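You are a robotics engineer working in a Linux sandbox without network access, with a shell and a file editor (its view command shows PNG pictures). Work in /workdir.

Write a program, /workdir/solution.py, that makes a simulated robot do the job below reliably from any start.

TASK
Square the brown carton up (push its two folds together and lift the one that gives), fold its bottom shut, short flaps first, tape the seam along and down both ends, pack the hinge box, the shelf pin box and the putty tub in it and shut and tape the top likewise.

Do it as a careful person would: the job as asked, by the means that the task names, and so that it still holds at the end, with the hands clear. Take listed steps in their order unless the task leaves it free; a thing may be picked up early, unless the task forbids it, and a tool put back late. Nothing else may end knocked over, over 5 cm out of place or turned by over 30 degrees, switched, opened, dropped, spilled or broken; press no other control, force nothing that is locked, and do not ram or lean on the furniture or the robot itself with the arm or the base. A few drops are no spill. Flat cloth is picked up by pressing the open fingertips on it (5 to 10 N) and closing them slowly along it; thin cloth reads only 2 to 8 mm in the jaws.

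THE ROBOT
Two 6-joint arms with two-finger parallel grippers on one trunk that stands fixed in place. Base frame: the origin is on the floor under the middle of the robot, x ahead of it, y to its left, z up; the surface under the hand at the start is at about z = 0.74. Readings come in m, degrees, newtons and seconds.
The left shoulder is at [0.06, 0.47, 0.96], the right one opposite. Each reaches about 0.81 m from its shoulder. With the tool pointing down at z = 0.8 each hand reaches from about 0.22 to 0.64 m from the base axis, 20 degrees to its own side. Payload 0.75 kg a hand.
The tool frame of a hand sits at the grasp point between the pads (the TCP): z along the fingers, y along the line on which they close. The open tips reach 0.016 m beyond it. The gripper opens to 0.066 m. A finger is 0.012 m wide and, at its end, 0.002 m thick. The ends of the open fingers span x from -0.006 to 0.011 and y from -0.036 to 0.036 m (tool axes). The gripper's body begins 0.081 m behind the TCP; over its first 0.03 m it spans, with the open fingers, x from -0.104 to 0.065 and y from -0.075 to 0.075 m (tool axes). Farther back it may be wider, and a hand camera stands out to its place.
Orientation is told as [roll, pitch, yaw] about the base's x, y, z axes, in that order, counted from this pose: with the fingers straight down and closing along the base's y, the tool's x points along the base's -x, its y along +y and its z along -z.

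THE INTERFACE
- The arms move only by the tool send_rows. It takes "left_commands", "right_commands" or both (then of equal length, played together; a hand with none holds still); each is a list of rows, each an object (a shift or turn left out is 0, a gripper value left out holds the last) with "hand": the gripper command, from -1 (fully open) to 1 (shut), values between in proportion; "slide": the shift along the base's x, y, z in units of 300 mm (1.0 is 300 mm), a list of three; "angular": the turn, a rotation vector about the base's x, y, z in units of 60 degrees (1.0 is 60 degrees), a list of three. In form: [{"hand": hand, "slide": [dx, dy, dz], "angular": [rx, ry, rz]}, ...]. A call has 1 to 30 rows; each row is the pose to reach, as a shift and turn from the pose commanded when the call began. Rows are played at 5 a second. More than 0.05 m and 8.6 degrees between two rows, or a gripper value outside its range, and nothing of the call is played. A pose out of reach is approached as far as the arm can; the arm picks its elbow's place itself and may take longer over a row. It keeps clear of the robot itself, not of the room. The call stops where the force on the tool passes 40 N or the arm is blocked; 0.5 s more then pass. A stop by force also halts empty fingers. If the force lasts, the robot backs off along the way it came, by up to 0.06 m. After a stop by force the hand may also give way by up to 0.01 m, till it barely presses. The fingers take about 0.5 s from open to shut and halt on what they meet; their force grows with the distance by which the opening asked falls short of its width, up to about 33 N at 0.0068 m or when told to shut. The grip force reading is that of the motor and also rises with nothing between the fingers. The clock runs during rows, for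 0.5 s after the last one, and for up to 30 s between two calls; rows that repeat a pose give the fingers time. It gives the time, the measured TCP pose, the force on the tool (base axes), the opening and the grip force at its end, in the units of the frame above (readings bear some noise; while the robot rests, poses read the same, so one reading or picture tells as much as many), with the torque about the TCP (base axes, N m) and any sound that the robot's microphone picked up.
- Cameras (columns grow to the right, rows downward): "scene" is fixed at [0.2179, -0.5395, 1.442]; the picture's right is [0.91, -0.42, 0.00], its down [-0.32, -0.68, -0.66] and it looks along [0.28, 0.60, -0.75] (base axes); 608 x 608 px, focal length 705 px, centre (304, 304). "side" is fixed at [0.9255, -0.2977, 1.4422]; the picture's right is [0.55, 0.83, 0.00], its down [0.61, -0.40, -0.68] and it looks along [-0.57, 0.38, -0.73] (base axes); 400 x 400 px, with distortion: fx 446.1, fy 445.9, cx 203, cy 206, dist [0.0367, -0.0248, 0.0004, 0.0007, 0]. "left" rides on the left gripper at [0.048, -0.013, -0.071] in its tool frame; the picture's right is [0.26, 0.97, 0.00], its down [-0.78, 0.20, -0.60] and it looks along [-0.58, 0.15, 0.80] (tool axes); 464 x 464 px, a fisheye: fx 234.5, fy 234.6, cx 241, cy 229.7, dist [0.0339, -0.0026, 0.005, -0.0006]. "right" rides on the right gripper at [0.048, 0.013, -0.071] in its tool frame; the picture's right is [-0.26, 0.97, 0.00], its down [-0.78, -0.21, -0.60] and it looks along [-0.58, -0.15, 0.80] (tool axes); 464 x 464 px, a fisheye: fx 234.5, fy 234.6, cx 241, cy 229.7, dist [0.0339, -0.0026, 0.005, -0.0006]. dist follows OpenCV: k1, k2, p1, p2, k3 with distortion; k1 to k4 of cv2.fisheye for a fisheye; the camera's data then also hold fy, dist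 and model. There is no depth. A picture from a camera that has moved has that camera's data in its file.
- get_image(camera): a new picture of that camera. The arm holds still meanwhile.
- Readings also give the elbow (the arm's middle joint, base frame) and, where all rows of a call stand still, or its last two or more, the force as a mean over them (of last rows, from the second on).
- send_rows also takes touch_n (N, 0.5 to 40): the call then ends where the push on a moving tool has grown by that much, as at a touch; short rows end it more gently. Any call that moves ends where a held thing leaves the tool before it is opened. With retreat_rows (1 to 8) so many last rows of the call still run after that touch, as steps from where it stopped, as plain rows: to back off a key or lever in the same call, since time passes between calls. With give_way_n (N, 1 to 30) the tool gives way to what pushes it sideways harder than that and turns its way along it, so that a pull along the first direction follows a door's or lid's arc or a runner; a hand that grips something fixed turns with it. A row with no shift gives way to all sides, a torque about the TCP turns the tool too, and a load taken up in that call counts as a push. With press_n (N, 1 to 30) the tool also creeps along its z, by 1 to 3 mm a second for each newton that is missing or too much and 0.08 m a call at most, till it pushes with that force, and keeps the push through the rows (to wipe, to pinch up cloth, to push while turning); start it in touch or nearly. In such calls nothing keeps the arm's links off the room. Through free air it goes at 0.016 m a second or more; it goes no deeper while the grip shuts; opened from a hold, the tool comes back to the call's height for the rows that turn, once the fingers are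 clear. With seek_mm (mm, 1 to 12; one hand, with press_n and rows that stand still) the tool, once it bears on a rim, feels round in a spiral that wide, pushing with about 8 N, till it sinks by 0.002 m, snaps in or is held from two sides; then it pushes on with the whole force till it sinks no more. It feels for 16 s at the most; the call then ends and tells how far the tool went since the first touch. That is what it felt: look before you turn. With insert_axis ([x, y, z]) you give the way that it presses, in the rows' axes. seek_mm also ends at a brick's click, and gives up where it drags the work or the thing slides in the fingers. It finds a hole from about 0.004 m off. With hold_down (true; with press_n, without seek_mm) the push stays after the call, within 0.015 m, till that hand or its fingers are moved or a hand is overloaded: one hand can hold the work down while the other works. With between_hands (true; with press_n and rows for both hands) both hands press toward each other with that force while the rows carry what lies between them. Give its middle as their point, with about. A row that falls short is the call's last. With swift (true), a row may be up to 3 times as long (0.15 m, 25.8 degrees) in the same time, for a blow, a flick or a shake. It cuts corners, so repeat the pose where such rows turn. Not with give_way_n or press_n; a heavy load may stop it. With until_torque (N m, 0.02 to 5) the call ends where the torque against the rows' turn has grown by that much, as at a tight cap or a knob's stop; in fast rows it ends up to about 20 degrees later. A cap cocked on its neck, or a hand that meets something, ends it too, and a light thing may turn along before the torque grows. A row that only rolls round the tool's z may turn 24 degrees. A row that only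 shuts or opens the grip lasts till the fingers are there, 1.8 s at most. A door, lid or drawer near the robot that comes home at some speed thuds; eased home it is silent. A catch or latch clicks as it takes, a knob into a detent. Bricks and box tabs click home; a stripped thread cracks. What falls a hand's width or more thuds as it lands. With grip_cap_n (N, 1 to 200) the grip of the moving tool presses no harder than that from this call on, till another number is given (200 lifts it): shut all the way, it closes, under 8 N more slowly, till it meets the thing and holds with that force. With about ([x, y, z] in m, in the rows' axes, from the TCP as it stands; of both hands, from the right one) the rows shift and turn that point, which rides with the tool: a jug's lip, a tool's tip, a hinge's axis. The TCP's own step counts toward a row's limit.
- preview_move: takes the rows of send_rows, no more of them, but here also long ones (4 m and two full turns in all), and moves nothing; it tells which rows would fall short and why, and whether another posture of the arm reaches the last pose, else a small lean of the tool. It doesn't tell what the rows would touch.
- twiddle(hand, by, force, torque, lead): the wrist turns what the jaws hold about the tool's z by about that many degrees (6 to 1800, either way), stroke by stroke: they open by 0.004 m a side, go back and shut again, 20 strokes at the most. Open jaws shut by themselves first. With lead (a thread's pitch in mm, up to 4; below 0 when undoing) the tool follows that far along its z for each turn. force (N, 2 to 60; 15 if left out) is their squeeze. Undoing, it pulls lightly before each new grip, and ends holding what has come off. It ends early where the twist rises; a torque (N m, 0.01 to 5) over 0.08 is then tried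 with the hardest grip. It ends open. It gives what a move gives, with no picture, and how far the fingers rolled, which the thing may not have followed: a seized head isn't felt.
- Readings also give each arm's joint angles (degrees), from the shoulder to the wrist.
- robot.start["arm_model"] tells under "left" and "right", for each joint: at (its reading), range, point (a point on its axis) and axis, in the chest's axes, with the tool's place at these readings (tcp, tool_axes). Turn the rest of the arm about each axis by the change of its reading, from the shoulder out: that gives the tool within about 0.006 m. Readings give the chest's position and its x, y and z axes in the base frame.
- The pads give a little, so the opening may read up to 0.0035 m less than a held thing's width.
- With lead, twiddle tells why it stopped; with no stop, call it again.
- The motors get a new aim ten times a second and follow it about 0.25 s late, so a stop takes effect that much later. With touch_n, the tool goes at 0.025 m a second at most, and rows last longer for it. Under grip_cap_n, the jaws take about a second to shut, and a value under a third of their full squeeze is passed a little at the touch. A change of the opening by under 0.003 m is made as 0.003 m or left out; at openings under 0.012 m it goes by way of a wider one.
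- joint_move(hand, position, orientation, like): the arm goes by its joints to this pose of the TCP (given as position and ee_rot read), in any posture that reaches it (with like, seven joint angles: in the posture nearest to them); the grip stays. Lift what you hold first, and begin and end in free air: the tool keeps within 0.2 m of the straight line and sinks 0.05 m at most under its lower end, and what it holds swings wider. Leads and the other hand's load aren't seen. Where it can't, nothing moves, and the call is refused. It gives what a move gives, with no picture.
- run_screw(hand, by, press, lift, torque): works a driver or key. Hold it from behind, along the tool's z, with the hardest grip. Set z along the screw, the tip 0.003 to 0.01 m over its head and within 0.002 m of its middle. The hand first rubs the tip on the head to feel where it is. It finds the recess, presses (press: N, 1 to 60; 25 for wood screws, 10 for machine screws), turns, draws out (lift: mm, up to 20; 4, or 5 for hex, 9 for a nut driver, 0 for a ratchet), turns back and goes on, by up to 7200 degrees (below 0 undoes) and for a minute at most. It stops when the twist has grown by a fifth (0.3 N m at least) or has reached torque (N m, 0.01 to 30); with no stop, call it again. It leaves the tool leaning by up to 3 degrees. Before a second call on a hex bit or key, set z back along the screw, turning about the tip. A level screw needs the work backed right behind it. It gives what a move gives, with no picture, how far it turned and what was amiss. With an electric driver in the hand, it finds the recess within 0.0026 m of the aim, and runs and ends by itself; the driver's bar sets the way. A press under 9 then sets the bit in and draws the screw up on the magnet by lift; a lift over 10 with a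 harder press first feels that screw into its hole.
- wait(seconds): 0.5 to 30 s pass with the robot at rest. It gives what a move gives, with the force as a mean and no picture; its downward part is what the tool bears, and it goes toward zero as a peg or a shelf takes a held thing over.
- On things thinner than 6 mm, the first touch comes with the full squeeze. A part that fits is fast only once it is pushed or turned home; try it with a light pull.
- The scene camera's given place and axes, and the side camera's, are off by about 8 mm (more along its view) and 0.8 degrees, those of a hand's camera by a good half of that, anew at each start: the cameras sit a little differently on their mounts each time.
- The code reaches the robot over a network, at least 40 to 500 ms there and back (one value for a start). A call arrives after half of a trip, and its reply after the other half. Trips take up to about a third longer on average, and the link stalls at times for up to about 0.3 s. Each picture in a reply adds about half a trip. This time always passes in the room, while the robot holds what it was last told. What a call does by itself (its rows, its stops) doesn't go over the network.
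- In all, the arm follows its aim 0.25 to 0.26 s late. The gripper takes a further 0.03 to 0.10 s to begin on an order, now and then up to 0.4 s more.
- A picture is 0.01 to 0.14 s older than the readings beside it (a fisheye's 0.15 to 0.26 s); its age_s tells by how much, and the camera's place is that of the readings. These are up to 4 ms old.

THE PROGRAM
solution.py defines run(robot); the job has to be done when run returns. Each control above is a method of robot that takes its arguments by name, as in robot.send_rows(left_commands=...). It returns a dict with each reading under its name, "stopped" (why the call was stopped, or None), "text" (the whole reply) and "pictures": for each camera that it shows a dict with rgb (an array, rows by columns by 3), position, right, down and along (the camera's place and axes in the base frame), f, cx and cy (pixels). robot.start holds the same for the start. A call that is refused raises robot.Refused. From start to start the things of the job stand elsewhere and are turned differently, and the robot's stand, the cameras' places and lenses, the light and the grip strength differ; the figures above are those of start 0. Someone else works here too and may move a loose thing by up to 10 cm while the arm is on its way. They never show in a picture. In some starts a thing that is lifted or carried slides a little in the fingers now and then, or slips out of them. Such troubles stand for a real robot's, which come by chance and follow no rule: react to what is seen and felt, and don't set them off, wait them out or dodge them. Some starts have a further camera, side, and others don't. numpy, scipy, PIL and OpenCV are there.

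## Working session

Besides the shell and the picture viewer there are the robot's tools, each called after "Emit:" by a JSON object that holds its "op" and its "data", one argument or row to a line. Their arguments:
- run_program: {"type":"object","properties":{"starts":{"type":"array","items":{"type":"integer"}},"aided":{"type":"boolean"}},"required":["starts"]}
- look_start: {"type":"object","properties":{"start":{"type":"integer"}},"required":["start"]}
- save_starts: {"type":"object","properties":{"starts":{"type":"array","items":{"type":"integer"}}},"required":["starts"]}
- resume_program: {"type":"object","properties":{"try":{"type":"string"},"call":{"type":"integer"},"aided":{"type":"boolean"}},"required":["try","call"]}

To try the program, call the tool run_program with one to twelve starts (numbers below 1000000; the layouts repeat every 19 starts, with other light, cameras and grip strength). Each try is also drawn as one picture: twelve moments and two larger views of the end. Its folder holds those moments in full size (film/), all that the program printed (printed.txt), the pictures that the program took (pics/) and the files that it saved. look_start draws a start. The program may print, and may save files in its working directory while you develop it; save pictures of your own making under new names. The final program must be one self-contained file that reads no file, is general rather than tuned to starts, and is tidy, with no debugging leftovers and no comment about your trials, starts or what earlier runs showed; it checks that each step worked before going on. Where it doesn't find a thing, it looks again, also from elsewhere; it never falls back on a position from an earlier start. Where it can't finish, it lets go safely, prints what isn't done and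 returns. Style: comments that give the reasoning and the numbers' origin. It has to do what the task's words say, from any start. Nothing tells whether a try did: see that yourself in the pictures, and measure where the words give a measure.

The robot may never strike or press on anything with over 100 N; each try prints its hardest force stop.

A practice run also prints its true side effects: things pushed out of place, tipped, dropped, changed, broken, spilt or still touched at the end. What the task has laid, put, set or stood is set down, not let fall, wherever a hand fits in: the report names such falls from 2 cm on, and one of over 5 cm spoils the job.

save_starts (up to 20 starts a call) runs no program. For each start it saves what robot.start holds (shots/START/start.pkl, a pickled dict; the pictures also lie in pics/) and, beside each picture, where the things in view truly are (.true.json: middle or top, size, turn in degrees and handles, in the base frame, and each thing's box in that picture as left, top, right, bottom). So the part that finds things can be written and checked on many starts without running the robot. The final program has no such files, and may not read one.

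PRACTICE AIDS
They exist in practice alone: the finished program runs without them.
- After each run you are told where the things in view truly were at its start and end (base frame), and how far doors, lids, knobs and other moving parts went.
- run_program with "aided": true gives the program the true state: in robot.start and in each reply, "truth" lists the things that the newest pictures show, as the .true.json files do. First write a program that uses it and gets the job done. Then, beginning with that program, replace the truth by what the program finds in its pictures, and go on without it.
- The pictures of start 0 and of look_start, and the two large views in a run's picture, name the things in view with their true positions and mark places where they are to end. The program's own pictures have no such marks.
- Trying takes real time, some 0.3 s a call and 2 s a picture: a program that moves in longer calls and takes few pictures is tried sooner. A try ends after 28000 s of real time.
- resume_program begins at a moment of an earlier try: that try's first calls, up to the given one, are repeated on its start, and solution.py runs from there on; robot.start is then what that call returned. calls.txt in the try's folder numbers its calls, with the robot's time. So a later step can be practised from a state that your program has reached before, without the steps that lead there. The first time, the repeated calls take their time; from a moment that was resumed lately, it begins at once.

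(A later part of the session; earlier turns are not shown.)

```bash
cd /workdir && cat src/a_geom.py src/b_vision.py src/c_motion.py
```

```text
import math
from collections import namedtuple

import cv2
import numpy as np
from scipy.optimize import least_squares
from scipy.spatial.transform import Rotation, Slerp

# ---------------------------------------------------------------- geometry
HANDS = ("left", "right")
SIDE = {"left": 1, "right": -1}          # sign of y on each arm's own side
X, Y, Z = np.eye(3)
DOWN = np.diag([-1.0, 1.0, -1.0])        # tool axes at roll = pitch = yaw = 0
TABLE = 0.74
TIP = 0.016                              # the fingertips reach this far beyond the TCP


def vec(*a):
    return np.array(a, float)


def unit(v):
    return np.asarray(v, float) / np.linalg.norm(v, axis=-1, keepdims=True)


def sin(deg):
    return math.sin(math.radians(deg))


def cos(deg):
    return math.cos(math.radians(deg))


def atan2(y, x):
    return math.degrees(math.atan2(y, x))


def acos(c):
    return math.degrees(math.acos(max(-1.0, min(1.0, c))))


def wrap(deg, period=360):
    return (deg + period / 2) % period - period / 2


def turn(rotvec):
    """Rotation matrix of a rotation vector in degrees, as in turn(30 * Z)."""
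    return cv2.Rodrigues(np.radians(np.asarray(rotvec, float)))[0]


def turn_of(R):
    return Rotation.from_matrix(R).as_rotvec(degrees=True)


def axes(z, y):
    """Tool axes with the fingers along z, closing as nearly along y as they can."""
    z = unit(z)
    y = unit(y - z * (z @ y))
    return np.stack([np.cross(y, z), y, z], 1)


# ---------------------------------------------------------------- arm kinematics
# Link lengths and ranges are those of robot.start["arm_model"]; the left arm mirrors the right.
SHOULDER = vec(0.06, -0.47, 0.96)
UPPER_ARM, FOREARM, WRIST_TO_TCP, ELBOW_KINK = 0.3059, 0.300, 0.1997, 11.31
JOINT_MIN = vec(-175, -104, 2, -175, -105, -175)
JOINT_MAX = vec(175, 70, 178, 175, 126, 175)


def mirror(hand, p, R):
    M = np.diag([1.0, -SIDE[hand], 1.0])
    return M @ p, M @ R @ M


def forward(hand, q):
    """TCP position and tool axes at six joint angles."""
    plane = turn(q[0] * Z)
    upper = plane @ turn((q[1] + ELBOW_KINK - 90) * Y)
    fore = plane @ turn((q[1] + q[2] - 90) * Y)
    G = fore @ turn(q[3] * X) @ turn(q[4] * Y) @ turn(q[5] * X)
    p = SHOULDER + UPPER_ARM * upper[:, 0] + FOREARM * fore[:, 0] + WRIST_TO_TCP * G[:, 0]
    return mirror(hand, p, np.stack([-G[:, 2], G[:, 1], G[:, 0]], 1))


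def inverse(hand, p, R, near):
    """Joint angles (elbow up) for a TCP pose; of the two wrist postures the one closer to near."""
    p, R = mirror(hand, p, R)
    d = p - WRIST_TO_TCP * R[:, 2] - SHOULDER
    span, rise = np.linalg.norm(d), atan2(d[2], math.hypot(d[0], d[1]))
    upper = rise + acos((UPPER_ARM**2 + span**2 - FOREARM**2) / (2 * UPPER_ARM * span))
    fore = rise - acos((FOREARM**2 + span**2 - UPPER_ARM**2) / (2 * FOREARM * span))
    arm = [atan2(d[1], d[0]), 90 - upper - ELBOW_KINK, upper + ELBOW_KINK - fore]
    F = turn(arm[0] * Z) @ turn(-fore * Y)
    z = F.T @ R[:, 2]
    roll, bend = atan2(z[1], -z[2]), acos(z[0])
    y = (F @ turn(roll * X) @ turn(bend * Y)).T @ R[:, 1]
    spin = atan2(y[2], y[1])
    both = vec(*arm, roll, bend, spin), vec(*arm, wrap(roll + 180), -bend, wrap(spin + 180))
    return min(both, key=lambda q: np.abs(q - near).sum())


def jacobian(hand, q):
    """Shift (m) and turn (radians) of the TCP per degree of each joint, 6 x 6."""
    p, R = forward(hand, q)
    columns = []
    for step in 0.01 * np.eye(6):
        p1, R1 = forward(hand, q + step)
        W = R1 @ R.T
        columns.append(np.r_[p1 - p, W[2, 1], W[0, 2], W[1, 0]] / 0.01)
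    return np.stack(columns, 1)


# ---------------------------------------------------------------- pictures
class View:
    """One picture of a hand's fisheye camera, with the joint readings it was taken at."""

    def __init__(self, hand, data, joints, error):
        self.hand, self.joints = hand, joints
        self.focal, self.centre = vec(data["f"], data["fy"]), vec(data["cx"], data["cy"]) - 0.5
        self.lens = np.r_[np.asarray(data["dist"], float)[::-1], 1.0]
        u, _, vt = np.linalg.svd(np.stack([data["right"], data["down"], data["along"]], 1))
        p, R = forward(hand, joints)
        self.mount = R.T @ (np.asarray(data["position"]) - p), R.T @ u @ vt
        self.place(error)
        self.rgb = self.balanced(np.asarray(data["rgb"], np.float32))

    def place(self, error):
        """error: six joint offsets, then the mount's turn (degrees) and shift (mm)."""
        p, R = forward(self.hand, self.joints + error[:6])
        self.p = p + R @ (self.mount[0] + error[9:] / 1000)
        self.R = R @ turn(error[6:9]) @ self.mount[1]

    def balanced(self, rgb):
        """Scale the colours so that the grey table reads 1, 1, 1 in any light and camera."""
        spots = np.stack(np.meshgrid(np.arange(0.21, 0.62, 0.01), np.arange(-0.5, 0.5, 0.01), [TABLE]), -1)
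        uv = self.pixel(spots.reshape(-1, 3))
        seen = sample(rgb, uv[self.inside(uv)])
        seen = seen[seen.max(1) > 0.4 * np.percentile(rgb.max(2), 90)]
        seen = seen[np.ptp(seen, axis=1) < 0.22 * seen.max(1)]
        return rgb / (np.median(seen, 0) if len(seen) > 30 else np.percentile(rgb, 75)).astype(np.float32)

    def pixel(self, points):
        c = (points - self.p) @ self.R
        r = np.hypot(c[..., 0], c[..., 1]) + 1e-12
        angle = np.minimum(np.arctan2(r, c[..., 2]), 1.9)
        return c[..., :2] * (angle * np.polyval(self.lens, angle**2) / r)[..., None] * self.focal + self.centre

    def ray(self, uv):
        xy = (uv - self.centre) / self.focal
        r = np.linalg.norm(xy, axis=-1, keepdims=True) + 1e-12
        angle = r
        for _ in range(10):
            angle = r / np.polyval(self.lens, angle**2)
        return np.concatenate([xy * np.sin(angle) / r, np.cos(angle)], -1) @ self.R.T

    def inside(self, uv, margin=3):
        """Within the 464 px picture and the lens's circle of light."""
        lit = np.linalg.norm((uv - self.centre) / self.focal, axis=-1) < 1.1
        return lit & (uv > margin).all(-1) & (uv < 463 - margin).all(-1)


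def sample(image, uv):
    """The image's values at pixel places of any shape."""
    flat = uv.reshape(-1, 2).astype(np.float32)
    rows = np.resize(flat, (len(flat) // 1000 + 1, 1000, 2))       # cv2 limits a map's width
    out = cv2.remap(image, rows, None, cv2.INTER_LINEAR)
    return out.reshape(-1, *image.shape[2:])[:len(flat)].reshape(*uv.shape[:-1], *image.shape[2:])


def warmth(rgb):
    """About 0 on the table, 0.3 on card, over 0.45 on tape; shade changes it little."""
    return (rgb[..., 0] - rgb[..., 2]) / (rgb[..., 0] + rgb[..., 2] + 0.1)


# ---------------------------------------------------------------- the flat carton
LONG, SHORT, BOARD = 0.22, 0.15, 0.0035      # walls between their creases; the card's thickness
HALF_HEIGHT, FLAP = 0.051, 0.076             # long walls; the short ones are a card's thickness lower
FLAT_HALF = (LONG + SHORT) / 2


def flat_outline():
    """Points and outward normals on the flat carton's upper rim, about its middle (folds at -y, +y)."""
    slot = SHORT - FLAT_HALF
    rim = []
    for y in np.linspace(-0.175, 0.175, 30):
        if abs(y - slot) > 0.01:
            rim += [(s * (HALF_HEIGHT + FLAP - BOARD * (y < slot)), y, s, 0) for s in (1, -1)]
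    for x in np.linspace(-0.115, 0.115, 24):
        if abs(abs(x) - HALF_HEIGHT) > 0.007:
            rim += [(x, s * (FLAT_HALF - 0.003 * (abs(x) > HALF_HEIGHT)), 0, s) for s in (1, -1)]
    rim = np.array(rim)
    # The upper layer gapes by 2 degrees from the right fold to the slot and lies level from there.
    z = TABLE + 2 * BOARD + sin(2) * np.minimum(rim[:, 1] + FLAT_HALF, SHORT)
    return np.c_[rim[:, :2], z], np.c_[rim[:, 2:], 0 * z]


def rough_flat(views):
    """x, y, yaw of the biggest brown patch on the table, or None if it isn't the carton's size."""
    step = 0.004
    grid = np.stack(np.meshgrid(np.arange(0.17, 0.64, step), np.arange(-0.4, 0.4, step), [TABLE + 0.01]), -1)[:, :, 0]
    votes = 0
    for view in views:
        uv = view.pixel(grid)
        rgb = sample(view.rgb, uv)
        brown = (warmth(rgb) > 0.11) & (warmth(rgb) < 0.42)
        votes = votes + view.inside(uv) * (rgb.max(-1) > 0.55) * (2.0 * brown - 1)
    mask = cv2.morphologyEx(np.uint8(cv2.blur(votes, (5, 5)) > 0), cv2.MORPH_OPEN,
                            cv2.getStructuringElement(cv2.MORPH_ELLIPSE, (35, 35)))
    patches = cv2.findContours(mask, cv2.RETR_EXTERNAL, cv2.CHAIN_APPROX_NONE)[0]
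    if not patches:
        return None
    middle, size, yaw = cv2.minAreaRect(max(patches, key=cv2.contourArea))
    if abs(max(size) * step - 2 * FLAT_HALF) > 0.05 or abs(min(size) * step - 2 * (HALF_HEIGHT + FLAP)) > 0.05:
        return None
    return np.r_[grid[0, 0, :2] + step * vec(*middle), wrap(yaw + 90 * (size[0] > size[1]), 180)]


def outline_marks(view, points, normals, reach):
    """Where, within reach px across each rim point, brown gives way to table: (kept, pixel, normal)."""
    uv = view.pixel(points)
    along = unit(view.pixel(points + 0.001 * np.cross(Z, normals)) - uv)
    out = along[:, ::-1] * (1, -1)
    out *= np.sign(np.sum(out * (view.pixel(points + 0.001 * normals) - uv), 1))[:, None]
    steps = np.arange(-reach - 8, reach + 8.1, 0.5)
    line = uv[:, None] + steps[:, None] * out[:, None]
    rgb = sample(view.rgb, line)
    kernel = np.r_[np.arange(1, 7), 0, -np.arange(6, 0, -1)] / 21
    drop = cv2.filter2D(np.clip(warmth(rgb) / 0.3, 0, 1), -1, kernel[None])
    best = 16 + np.argmax(drop[:, 16:-16] - 0.2 * np.abs(steps[16:-16]) / reach, 1)
    rows = np.arange(len(uv))
    # Something black beyond the edge is a finger or an arm in front of the carton.
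    kept = (drop[rows, best] > 0.3) & (rgb[rows, best + 14].max(1) > 0.55) & view.inside(line[rows, best], 6)
    return kept, line[rows, best][kept], out[kept]


def fingertip_marks(views):
    """Both open fingertips of one hand: (points in the tool frame, the pixels that show them)."""
    view = views[0]
    view.place(np.zeros(12))
    p, R = forward(view.hand, view.joints)
    # Only the fingers are black in every picture.
    black = np.max([cv2.blur(v.rgb.max(2), (3, 3)) for v in views], 0) < 0.55
    black = np.argwhere(black)[:, ::-1]
    points, found = FINGERTIPS * (1, SIDE[view.hand], 1), []
    for point in points:
        uv = view.pixel(p + R @ point)
        close = black[np.linalg.norm(black - uv, axis=1) < 45]
        ahead = close @ unit(uv - view.pixel(p + R @ (point - 0.02 * Z)))
        found.append(close[ahead > ahead.max() - 12].mean(0) if len(close) else uv)
    return points, np.array(found)


# Middle of the last 12 px of each open finger's outline in the left hand's tool frame.
FINGERTIPS = np.array([(0.0054, -0.0358, 0.012), (0.0053, 0.0327, 0.010)])
# Expected sizes of the joints' offsets (the tool is "2 to 6 degrees" off) and of the mount's errors.
ERROR_SPREAD = vec(1.5, 1.5, 1.5, 2.5, 2.5, 2.5, 0.4, 0.4, 0.4, 3, 3, 3)


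def calibrate(views, flat):
    """Both arms' errors and the flat carton's x, y, yaw, such that its rim fits in all pictures."""
    points, normals = flat_outline()
    by_hand = [[view for view in views if view.hand == hand] for hand in HANDS]
    fingers = [(own[0], *fingertip_marks(own)) for own in by_hand]

    def placed(x):
        errors = {"left": x[3:15], "right": x[15:]}
        for view in views:
            view.place(errors[view.hand])
        R = turn(x[2] * Z)
        return errors, points @ R.T + vec(x[0], x[1], 0) / 1000, normals @ R.T

    def misfit(x):
        errors, rim, _ = placed(x)
        across = [np.sum((view.pixel(rim[kept]) - uv) * out, 1) for view, (kept, uv, out) in zip(views, marks)]
        for view, tips, uv in fingers:
            p, R = forward(view.hand, view.joints + errors[view.hand][:6])
            across += [(view.pixel(p + tips @ R.T) - uv).ravel() / 4] * 24     # trusted to about 1 px
        return np.concatenate(across + [x[3:] / np.tile(ERROR_SPREAD, 2)] * 4)

    x = np.r_[flat * (1000, 1000, 1), np.zeros(24)]
    for reach in (28, 16, 8, 4, 3):
        _, rim, outward = placed(x)
        marks = [outline_marks(view, rim, outward, reach) for view in views]
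        fit = least_squares(misfit, x, loss="soft_l1", f_scale=reach / 4, max_nfev=8)
        x = fit.x
    return placed(x)[0], x[:3] / (1000, 1000, 1), np.median(np.abs(fit.fun))


# ---------------------------------------------------------------- moving
# Degrees by which each joint's command has to differ from its goal: the sag under the arm's
# own weight, and the lead that it takes to overcome the joint's friction.
SAG = vec(0, -0.9, -0.4, 0, 0, 0)
FRICTION = vec(0.13, 0.6, 0.45, 0.22, 0.24, 0.18)
GIVE = vec(0.72, 0.17, 0.22, 0.9, 0.45, 0.9)     # degrees that each joint yields per N m
OPEN, SHUT = -1.0, 1.0

# Fingertip position and tool axes as they truly are, and the force that the tips are to exert there.
Pose = namedtuple("Pose", "p R push", defaults=[np.zeros(3)])


class Unfinished(Exception):
    """A step could not be done."""


class Arm:
    """Turns true poses into commands, and readings into true poses."""

    def __init__(self, hand):
        self.hand = hand
        self.error = np.zeros(12)
        self.trim = np.zeros(6)           # what settling has added; it fades as the arm moves on
        self.lead = np.zeros(6)           # -1 to 1: the way that each joint last moved
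        self.point, self.frame = TIP * Z, np.eye(3)      # what poses refer to, in the tool frame

    def read(self, reply):
        R = Rotation.from_euler("xyz", reply[self.hand + "_ee_rot"], degrees=True).as_matrix() @ DOWN
        self.reading = vec(*reply[self.hand + "_position"]), R
        self.joints = inverse(self.hand, *self.reading, np.delete(reply[self.hand + "_joint angles"], 2))
        self.force = vec(*reply[self.hand + "_wrist_force"])
        self.width = reply[self.hand + "_width"]

    @property
    def pose(self):
        p, R = forward(self.hand, self.joints + self.error[:6])
        return Pose(p + R @ self.point, R @ self.frame)

    def steer(self, thing=None):
        """From now on poses are those of a held thing that is at this pose now, or of the bare tips."""
        p, R = forward(self.hand, self.joints + self.error[:6])
        self.point, self.frame = (R.T @ (thing.p - p), R.T @ thing.R) if thing else (TIP * Z, np.eye(3))
        p, R = forward(self.hand, self.goal + self.error[:6])
        self.aim = Pose(p + R @ self.point, R @ self.frame, self.aim.push)

    def hold_here(self):
        """After a stop the robot counts its rows from the measured pose."""
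        self.sent, self.aim, self.goal = self.reading, self.pose, self.joints

    def joints_for(self, pose):
        R = pose.R @ self.frame.T
        return inverse(self.hand, pose.p - R @ self.point, R, self.goal) - self.error[:6]

    def command_for(self, pose):
        goal = self.joints_for(pose)
        self.lead = np.clip(self.lead + (goal - self.goal) / 0.15, -1, 1)
        self.trim = self.trim * math.exp(-np.abs(goal - self.goal).max() / 25)
        self.aim, self.goal = pose, goal
        command = goal + SAG + self.trim + self.lead * FRICTION
        if pose.push.any():
            wrench = np.r_[pose.push, np.cross(pose.R @ self.frame.T @ self.point, pose.push)]
            command = command + GIVE * np.degrees(wrench @ jacobian(self.hand, goal))
        return forward(self.hand, command)

    def rows_for(self, poses, grip):
        p0, R0 = self.sent
        rows = []
        for pose in poses:
            p, R = self.sent = self.command_for(pose)
            rows.append({"slide": ((p - p0) / 0.3).tolist(), "angular": (turn_of(R @ R0.T) / 60).tolist()})
            if grip is not None:
                rows[-1]["hand"] = float(grip)
        return rows

    def correct(self):
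        miss = self.goal - self.joints
        self.lead = np.where(np.abs(miss) > 0.15, np.sign(miss), self.lead)
        self.trim = np.clip(self.trim + 0.6 * miss, -1.5, 1.5)


def between(a, b, count):
    share = np.arange(1, count + 1) / count
    turns = Slerp([0, 1], Rotation.from_matrix([a.R, b.R]))(share).as_matrix()
    return [Pose(a.p + s * (b.p - a.p), R, a.push + s * (b.push - a.push)) for s, R in zip(share, turns)]


class Body:
    def __init__(self, robot):
        self.robot = robot
        self.arms = {hand: Arm(hand) for hand in HANDS}
        self.left, self.right = self.arms.values()
        self.read(robot.start)
        for arm in self.arms.values():
            arm.hold_here()

    def read(self, reply):
        for arm in self.arms.values():
            arm.read(reply)
        return reply

    def jump(self, hand, pose, wrist=None):
        """Go by the joints. Unlike rows this names an absolute pose, so the command is known afterwards."""
        arm = self.arms[hand]
        if wrist:
            arm.goal = np.r_[arm.goal[:3], wrist]
        p, R = arm.sent = arm.command_for(pose)
        rpy = Rotation.from_matrix(R @ DOWN).as_euler("xyz", degrees=True)
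        like = np.insert(arm.goal, 2, 0).tolist()
        if self.read(self.robot.joint_move(hand=hand, position=p.tolist(), orientation=rpy.tolist(), like=like))["stopped"]:
            arm.hold_here()

    def move(self, speed=0.15, grip=None, left=None, right=None, **options):
        """Take one hand or both in step through a pose or a list of poses. False if that was stopped."""
        ways = {hand: [self.arms[hand].aim] + (way if isinstance(way, list) else [way])
                for hand, way in zip(HANDS, (left, right)) if way is not None}
        poses = {hand: [] for hand in ways}
        for leg in zip(*(zip(way, way[1:]) for way in ways.values())):
            # Five rows a second; 5 degrees or 5 N a row leave room for the lead under the limit of 8.6 degrees.
            count = max(max(np.linalg.norm(b.p - a.p) * 5 / speed,
                            (np.linalg.norm(turn_of(b.R @ a.R.T)) + np.linalg.norm(b.push - a.push)) / 5)
                        for a, b in leg)
            for hand, (a, b) in zip(ways, leg):
                poses[hand] += between(a, b, max(1, math.ceil(count - 1e-6)))
        for first in range(0, max(map(len, poses.values())), 30):
            rows = {hand + "_commands": self.arms[hand].rows_for(poses[hand][first:first + 30], grip) for hand in ways}
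            if self.read(self.robot.send_rows(**rows, **options))["stopped"]:
                for arm in self.arms.values():
                    arm.hold_here()
                return False
        return True

    def settle(self, *hands, within=0.0015):
        """In free air: take out what the soft joints still miss their aim by."""
        for _ in range(4):
            off = [arm for arm in map(self.arms.get, hands) if np.linalg.norm(arm.pose.p - arm.aim.p) > within]
            if not off:
                return
            for arm in off:
                arm.correct()
            self.move(**{arm.hand: arm.aim for arm in off})

    def grip(self, hand, value, **options):
        self.move(grip=value, **{hand: self.arms[hand].aim}, **options)

    def look(self, hand):
        arm = self.arms[hand]
        return View(hand, self.robot.get_image(camera=hand)["pictures"][hand], arm.joints, arm.error)
```

```bash
cd /workdir && cat src/d_task.py src/e_shut.py dbg/spy.py
```

```text
# ---------------------------------------------------------------- first look
def leaning(hand, lean, spin, pitch=0):
    """Fingers down, spun about the upright, then leant to point toward the other arm and pitched to
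    point back at the robot. At a spin of 90 the camera is on the inner side, at -90 on the outer."""
    s = SIDE[hand]
    return turn(pitch * Y) @ turn(-s * lean * X) @ turn(s * spin * Z) @ DOWN


# Fingertip x, y (own side), z, then lean, spin and pitch: postures as unlike as those of the job,
# all with the marked-out work place in the part of the picture that the fingers leave free.
SURVEY = [(0.36, 0.15, 0.97, 10, 0, 0), (0.36, 0.13, 0.95, 30, 60, 0), (0.38, 0.16, 0.95, 15, -80, 0),
          (0.42, 0.20, 0.91, 55, -40, 15), (0.33, 0.20, 0.91, 60, 10, -25)]


def survey(body):
    """Find the flat carton and, from its known size, both arms' errors."""
    views = []
    for x, y, z, *turns in SURVEY:
        poses = {hand: Pose(vec(x, SIDE[hand] * y, z), leaning(hand, *turns)) for hand in HANDS}
        if views:
            body.move(**poses)
        else:
            for hand in sorted(HANDS, key=lambda h: SIDE[h] * body.arms[h].pose.p[1]):
                body.jump(hand, poses[hand])
        body.read(body.robot.wait(seconds=0.5))
        views += [body.look(hand) for hand in HANDS]
    errors, flat, misfit = calibrate(views, rough_flat(views))
    for hand, arm in body.arms.items():
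        arm.error = errors[hand]
        arm.aim = arm.pose
    return flat, views


# ---------------------------------------------------------------- squaring up
class Folds:
    """Poses of the shut fingertips on the two folds of the carton while it lies on a long wall."""

    def __init__(self, right_fold, yaw):
        self.origin, self.R = vec(*right_fold[:2], TABLE + BOARD), turn(yaw * Z)

    def corner(self, hand, y, z, lean, squeeze=0, down=0):
        """The tips' leading corner, 9 mm off the tool's axis, at y, z from the right fold's crease."""
        R = self.R @ leaning(hand, lean, 90)
        return Pose(self.origin + self.R @ vec(0, y, z) - 0.009 * R[:, 0], R,
                    self.R @ vec(0, -SIDE[hand] * squeeze, -down))

    def lifter(self, angle, squeeze=0, down=0, y=0, z=0):
        return self.corner("left", LONG + SHORT * cos(angle) + y, SHORT * sin(angle) + z, 17, squeeze, down)

    def anvil(self, angle, squeeze=0, y=0, z=0):
        """Leans back as the wall rises, since the camera stands out 34 degrees from the fingers."""
        lean = np.interp(angle, (55, 88), (17, 38))
        return self.corner("right", y - 0.003 * sin(angle), z + 0.011 * sin(lean) - 0.002, lean, squeeze)


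def square_up(body, flat):
    across = turn(flat[2] * Z) @ Y
    folds = Folds(vec(*flat[:2], 0) - FLAT_HALF * across, flat[2])
    start = folds.origin
    body.move(grip=SHUT, left=folds.lifter(2, y=0.04, z=0.06), right=folds.corner("right", -0.012, 0.07, 8))
    body.move(0.06, left=folds.lifter(2, y=0.04, z=0.003), right=folds.corner("right", -0.012, 0.003, 8))
    body.settle(*HANDS)
    body.move(right=folds.corner("right", -0.008, 0, 8))
    folds.origin = start + 0.025 * across
    body.move(0.04, left=folds.lifter(2, y=0.004), right=folds.anvil(2))
    body.settle(*HANDS, within=0.001)
    forces = range(2, 27, 4)
    body.move(left=[folds.lifter(2, f) for f in forces], right=[folds.anvil(2, f) for f in forces])
    arc = (5, 26), (8, 24), (14, 18), (25, 10), (35, 7), (45, 5), (58, 4)
    body.move(0.03, left=[folds.lifter(*a) for a in arc], right=[folds.anvil(*a) for a in arc])
    st('popped')
    folds = Folds(vec(0.38, start[1] + 0.155), 0)
    body.move(0.06, left=folds.lifter(58, 4), right=folds.anvil(58, 4, z=0.002))
    body.move(0.04, left=[folds.lifter(a, 2, 2) for a in (73, 88)], right=[folds.anvil(a, 2) for a in (73, 88)])
    body.move(left=folds.lifter(90, 2, 12))
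    body.move(right=[folds.corner("right", -0.06, 0.09, 38), folds.corner("right", -0.2, 0.16, 45)])
    body.move(0.06, left=[folds.lifter(a, 1, 10 if a < 115 else 5) for a in np.linspace(90, 132, 8)])
    st('bent')
    body.read(body.robot.wait(seconds=6))
    body.move(0.06, left=[folds.lifter(a, z=max(0, 100 - a) / 1000) for a in np.linspace(132, 65, 10)])
    st('square')


# ---------------------------------------------------------------- turning over
def clasp(hand, middle, yaw, half_width, spin, squeeze=0):
    """Two open fingertips end-on against the wall that faces this arm: only their ends grip on card."""
    frame = turn(yaw * Z)
    inward = -SIDE[hand] * frame @ Y
    return Pose(middle - half_width * inward, frame @ leaning(hand, 90, spin), squeeze * inward)


def carry(body, stations, **options):
    return body.move(**{hand: [clasp(hand, *s) for s in stations] for hand in HANDS}, **options)


def stand_bottom_up(body, c, yaw, y):
    half = LONG / 2 + BOARD
    at = vec(*c, TABLE + BOARD + SHORT / 2 + 0.03)
    there = vec(0.38 - 0.03, y, TABLE + FLAP + HALF_HEIGHT)
    body.move(**{h: Pose(at + vec(0, SIDE[h] * 0.16, 0.10), leaning(h, 35, 0)) for h in HANDS}, grip=-0.4)
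    carry(body, [(at + 0.05 * Z, yaw, half + 0.03, 0), (at, yaw, half + 0.015, 0)])
    body.settle(*HANDS)
    carry(body, [(at, yaw, half, 0, f) for f in (0, 4, 8)], speed=0.04)
    st('clasp'); pic()
    high = there + 0.04 * Z
    carry(body, [(at + 0.03 * Z, yaw, half, 0, 8), (high + 0.02 * Z, 0, half, 0, 8)], speed=0.1)
    st('high')
    carry(body, [(high, 0, half, -90, 8)])
    st('turned'); pic()
    carry(body, [(there, 0, half, -90, 8)], speed=0.04)
    st('down')
    carry(body, [(there, 0, half, -90, 4), (there, 0, half, -90), (there + 0.01 * Z, 0, half + 0.04, -90)], speed=0.04)
    st('free')


# ---------------------------------------------------------------- folding
class Rim:
    """The standing carton's upper opening: origin in its middle at the long flaps' creases, y along the seam."""

    def __init__(self, middle, yaw):
        self.middle, self.yaw, self.R = middle, yaw, turn(yaw * Z)

    def pose(self, p, R, push=(0, 0, 0)):
        return Pose(self.middle + self.R @ p, self.R @ R, self.R @ push)


def at_long_flap(rim, hand, angle, push=0, off=0):
    """One fingertip braces the wall under the crease; the other sweeps the flap as the hand rolls about it."""
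    s = SIDE[hand]
    along, out = vec(-s * sin(angle), 0, cos(angle)), vec(s * cos(angle), 0, sin(angle))
    brace = vec(s * (SHORT / 2 + BOARD + off), 0, np.interp(angle, (50, 90), (-0.009, 0.002)))
    R = turn(s * (90 - angle) * Y) @ leaning(hand, np.interp(angle, (30, 90), (50, 40 - 10 * s)), -90 * s)
    return rim.pose(brace + 0.034 * along + 0.007 * out, R, -push * out)


def astride(rim, y, z, push=0):
    return rim.pose(vec(0, y, z + 0.007), leaning("left", 30, -90), -push * Z)


def fold_long_flaps(body, rim):
    ready = {hand: at_long_flap(rim, hand, 0, off=0.02) for hand in HANDS}
    body.move(grip=OPEN, **{hand: [pose._replace(p=pose.p + 0.12 * Z), pose] for hand, pose in ready.items()})
    body.settle(*HANDS)
    body.move(0.04, **{hand: [at_long_flap(rim, hand, a, min(a, 5)) for a in range(0, 91, 5)] for hand in HANDS})
    st('shut')
    body.read(body.robot.wait(seconds=5))
    body.move(0.06, **{hand: [at_long_flap(rim, hand, a, off=0.003) for a in range(90, 39, -10)] for hand in HANDS})
    body.move(**{hand: arm.aim._replace(p=arm.aim.p + 0.04 * Z + 0.03 * SIDE[hand] * rim.R @ X) for hand, arm in body.arms.items()})


# ---------------------------------------------------------------- the tape gun
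ROLLER = vec(0.2346, -0.033, 0)


def upright(lean=0):
    """The gun's axes when it runs toward +y with its handle leaning ahead by so much."""
    return turn(-lean * X) @ turn(180 * Z) @ turn(90 * Y)


def take_gun(body, gun):
    R = gun.R @ turn(6 * X) @ turn(8 * Y) @ turn(180 * Z) @ DOWN
    p = gun.p + gun.R @ (vec(0.043, 0, -0.022) - ROLLER)
    body.jump("right", Pose(p + 0.17 * Z, turn(10 * X) @ R), (-170, -60, 10))
    body.move(grip=-0.2, right=Pose(p - 0.07 * R[:, 2], R))
    body.settle("right")
    body.move(0.05, right=Pose(p, R))
    body.settle("right")
    body.grip("right", SHUT)
    body.right.steer(gun)
    yaw = atan2(gun.R[1, 0], gun.R[0, 0])
    body.move(0.08, right=[Pose(gun.p - 0.13 * k * X, turn((yaw - (110 + yaw) * k) * Z) @ turn(90 * k * Y), 1.5 * Z)
                           for k in np.linspace(0.1, 1, 10)])


# ---- development only
import pickle, time, builtins, traceback
for _k, _v in list(globals().items()):
    if isinstance(_v, type) and _v.__module__ == __name__: _v.__module__ = 'builtins'; setattr(builtins, _k, _v)
np.set_printoptions(precision=3, suppress=True, linewidth=170)
class Spy:
    def __init__(s, robot):
        s.r = robot; s.start = robot.start; s.Refused = robot.Refused; s.n = 0; s.truth = {}; s.seen = set(); s.pics = []; s.calls = []; s.body = None; s.tag = ''; s.heard = []
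        s.note(robot.start)
    def note(s, rep):
        T = {t['name'].replace('brown carton ', ''): t for t in rep.get('truth') or []}
        if T: s.truth.update(T); s.seen = set(T)
    def __getattr__(s, name):
        def f(**kw):
            rep = getattr(s.r, name)(**kw); s.n += 1; s.note(rep)
            if rep.get('stopped') and 'touch_n' not in kw: print(f'[{s.n}] STOP', rep['stopped'])
            if rep.get('heard'): s.heard.append(rep['heard'])
            for k in rep:
                if k not in s.start and k not in ('taken', 'stops so far', 'heard') and not k.startswith('stopped') and 'mean force' not in k and 'joints allow' not in k: print(f'[{s.n}] KEY', k[:28], ':', str(rep[k])[:90]); assert 'reach' not in k or not STRICT
            if name == 'get_image':
                c = kw['camera']; a = s.body.arms.get(c)
                s.pics.append(dict(n=s.n, tag=s.tag, cam=c, data=rep['pictures'][c], joints=a and a.joints, error=a and a.error, truth=dict(s.truth), seen=s.seen, width=a and a.width, poses={h: a.pose for h, a in s.body.arms.items()}))
            elif 'left_position' in rep:
                s.last = rep
                s.calls.append(dict(n=s.n, rep={k: v for k, v in rep.items() if k not in ('pictures', 'text')}, arms={h: dict(a.__dict__) for h, a in s.body.arms.items()}))
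            return rep
        return f
def mm(v): return '(' + ' '.join(f'{a * 1000:.0f}' for a in v) + ')'
def i3(v): return mm(np.array(v) / 1000)
def state(gun=False):
    T = {k: S.truth[k] for k in S.seen}; out = []
    for n, t in sorted(T.items(), key=lambda a: a[0].split()[::-1]):
        if 'flap' in n and min(abs(t['now']), abs(t['now'] - 91), abs(t['now'] - 96)) > 1.5: out.append(''.join(w[0] for w in n.split()[:2]).upper() + f"={t['now']:.0f}")
    w = [t['now'] if n != 'back wall' else 180 - t['now'] for n, t in T.items() if 'wall' in n]
    if w: out.append(f'W={w[0]:.0f}')
    for n, t in sorted(T.items()):
        if 'now' not in t and n not in ('hinge box', 'shelf pin box', 'putty tub', 'returns board', 'carton leaflet', 'inside') and (gun or n != 'red tape gun') and 'goal' not in n:
            out.append(f"{n[-6:]}{mm(t.get('centre', ()))} y{t.get('yaw')} t{t.get('tilt')}")
    return ' '.join(out)
def st(tag='', hs=HANDS, gun=False):
    print(f'[{S.n}]', tag, ' '.join(h[0].upper() + mm(a.pose[0]) + 'e' + mm(a.pose[0] - a.aim[0]) + 'F' + i3(a.force) for h, a in S.body.arms.items() if h in hs), state(gun))
def pic(c='side'): return S.get_image(camera=c)
def mark(name, **more):
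    pickle.dump(dict(n=S.n, arms={h: dict(a.__dict__) for h, a in S.body.arms.items()}, truth=S.truth, **more), open(f'mark_{name}.pkl', 'wb')); print(f'[{S.n}] MARK', name)
def run(robot):
    global S, M
    S = Spy(robot); b = S.body = Body(S); M = None
    if RESUME:
        M = pickle.loads(RESUME); S.n = M['n']; S.truth = {**M['truth'], **S.truth}
        for h in HANDS: b.arms[h].__dict__.update(M['arms'][h])
        b.read(robot.start)
    try: main(b)
    except Exception as e: print('EXC', repr(e), [f'{f.name}:{f.lineno}' for f in traceback.extract_tb(e.__traceback__)][1:])
    finally:
        pickle.dump(S.pics, open('pics.pkl', 'wb')); pickle.dump(S.calls, open('calls.pkl', 'wb')); print(' ' * 3000 * (not DRY))
def gun_true(G0):
    t=S.truth['red tape gun']; c=np.array(t['centre']); h=np.array(t['handles'][0])
    def res(x):
        G=turn(x)@G0
        return np.r_[(G@vec(0.0931,0.0176,0)-(c-h))*1000, wrap(atan2(G[1,0],G[0,0])-t['yaw'])*math.hypot(G[0,0],G[1,0])*1.5, (acos(G[2,2])-t['tilt'])*1.5, x*0.005]
    G=turn(least_squares(res,np.ones(3)).x)@G0
    return Pose((h+c-G@vec(0.0931,0.0176,0))/2+G@vec(.2346,-.033,0),G)
def gt(tag=''):
    a=S.body.right; g=gun_true(a.pose.R)
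    print(f'[{S.n}]',tag,'roller',mm(g.p),'e',mm(g.p-a.aim.p),'slip',mm(g.p-a.pose.p),i3(turn_of(a.pose.R.T@g.R)),'F',i3(a.force),'w',a.width,'' if 'red tape gun' in S.seen else 'STALE','' if state()==S.__dict__.get('was') else state()); S.was=state()
def carton_c(end='bottom'):
    T=S.truth; f,k=vec(*T[f'front {end} flap']['pivot']),vec(*T[f'back {end} flap']['pivot']); a=T[f'front {end} flap']['axis']
    return (f+k)/2, wrap(atan2(a[1],a[0]),180)
_cf = Arm.command_for
def _command_for(a, pose):
    q0 = a.goal; out = _cf(a, pose); q = a.goal
    bad = q[2] < 25 or (q < JOINT_MIN + 2).any() or (q > JOINT_MAX - 2).any() or (np.abs(q - q0).max() > 40 and S.n > 2)
    if bad and getattr(S, '__dict__').get('warned') != S.n: S.warned = S.n; print(f'[{S.n + 1}] LIMIT', a.hand, i3(q0), i3(q), mm(pose.p))
    return out
Arm.command_for = _command_for
DRY = False
def world(*a, **k): pass
def true_rim(rim, end='bottom'):
    if DRY: return rim
    c, yaw = carton_c(end); return Rim(c, rim.yaw + wrap(yaw - 90 - rim.yaw, 180))
STRICT = True
```

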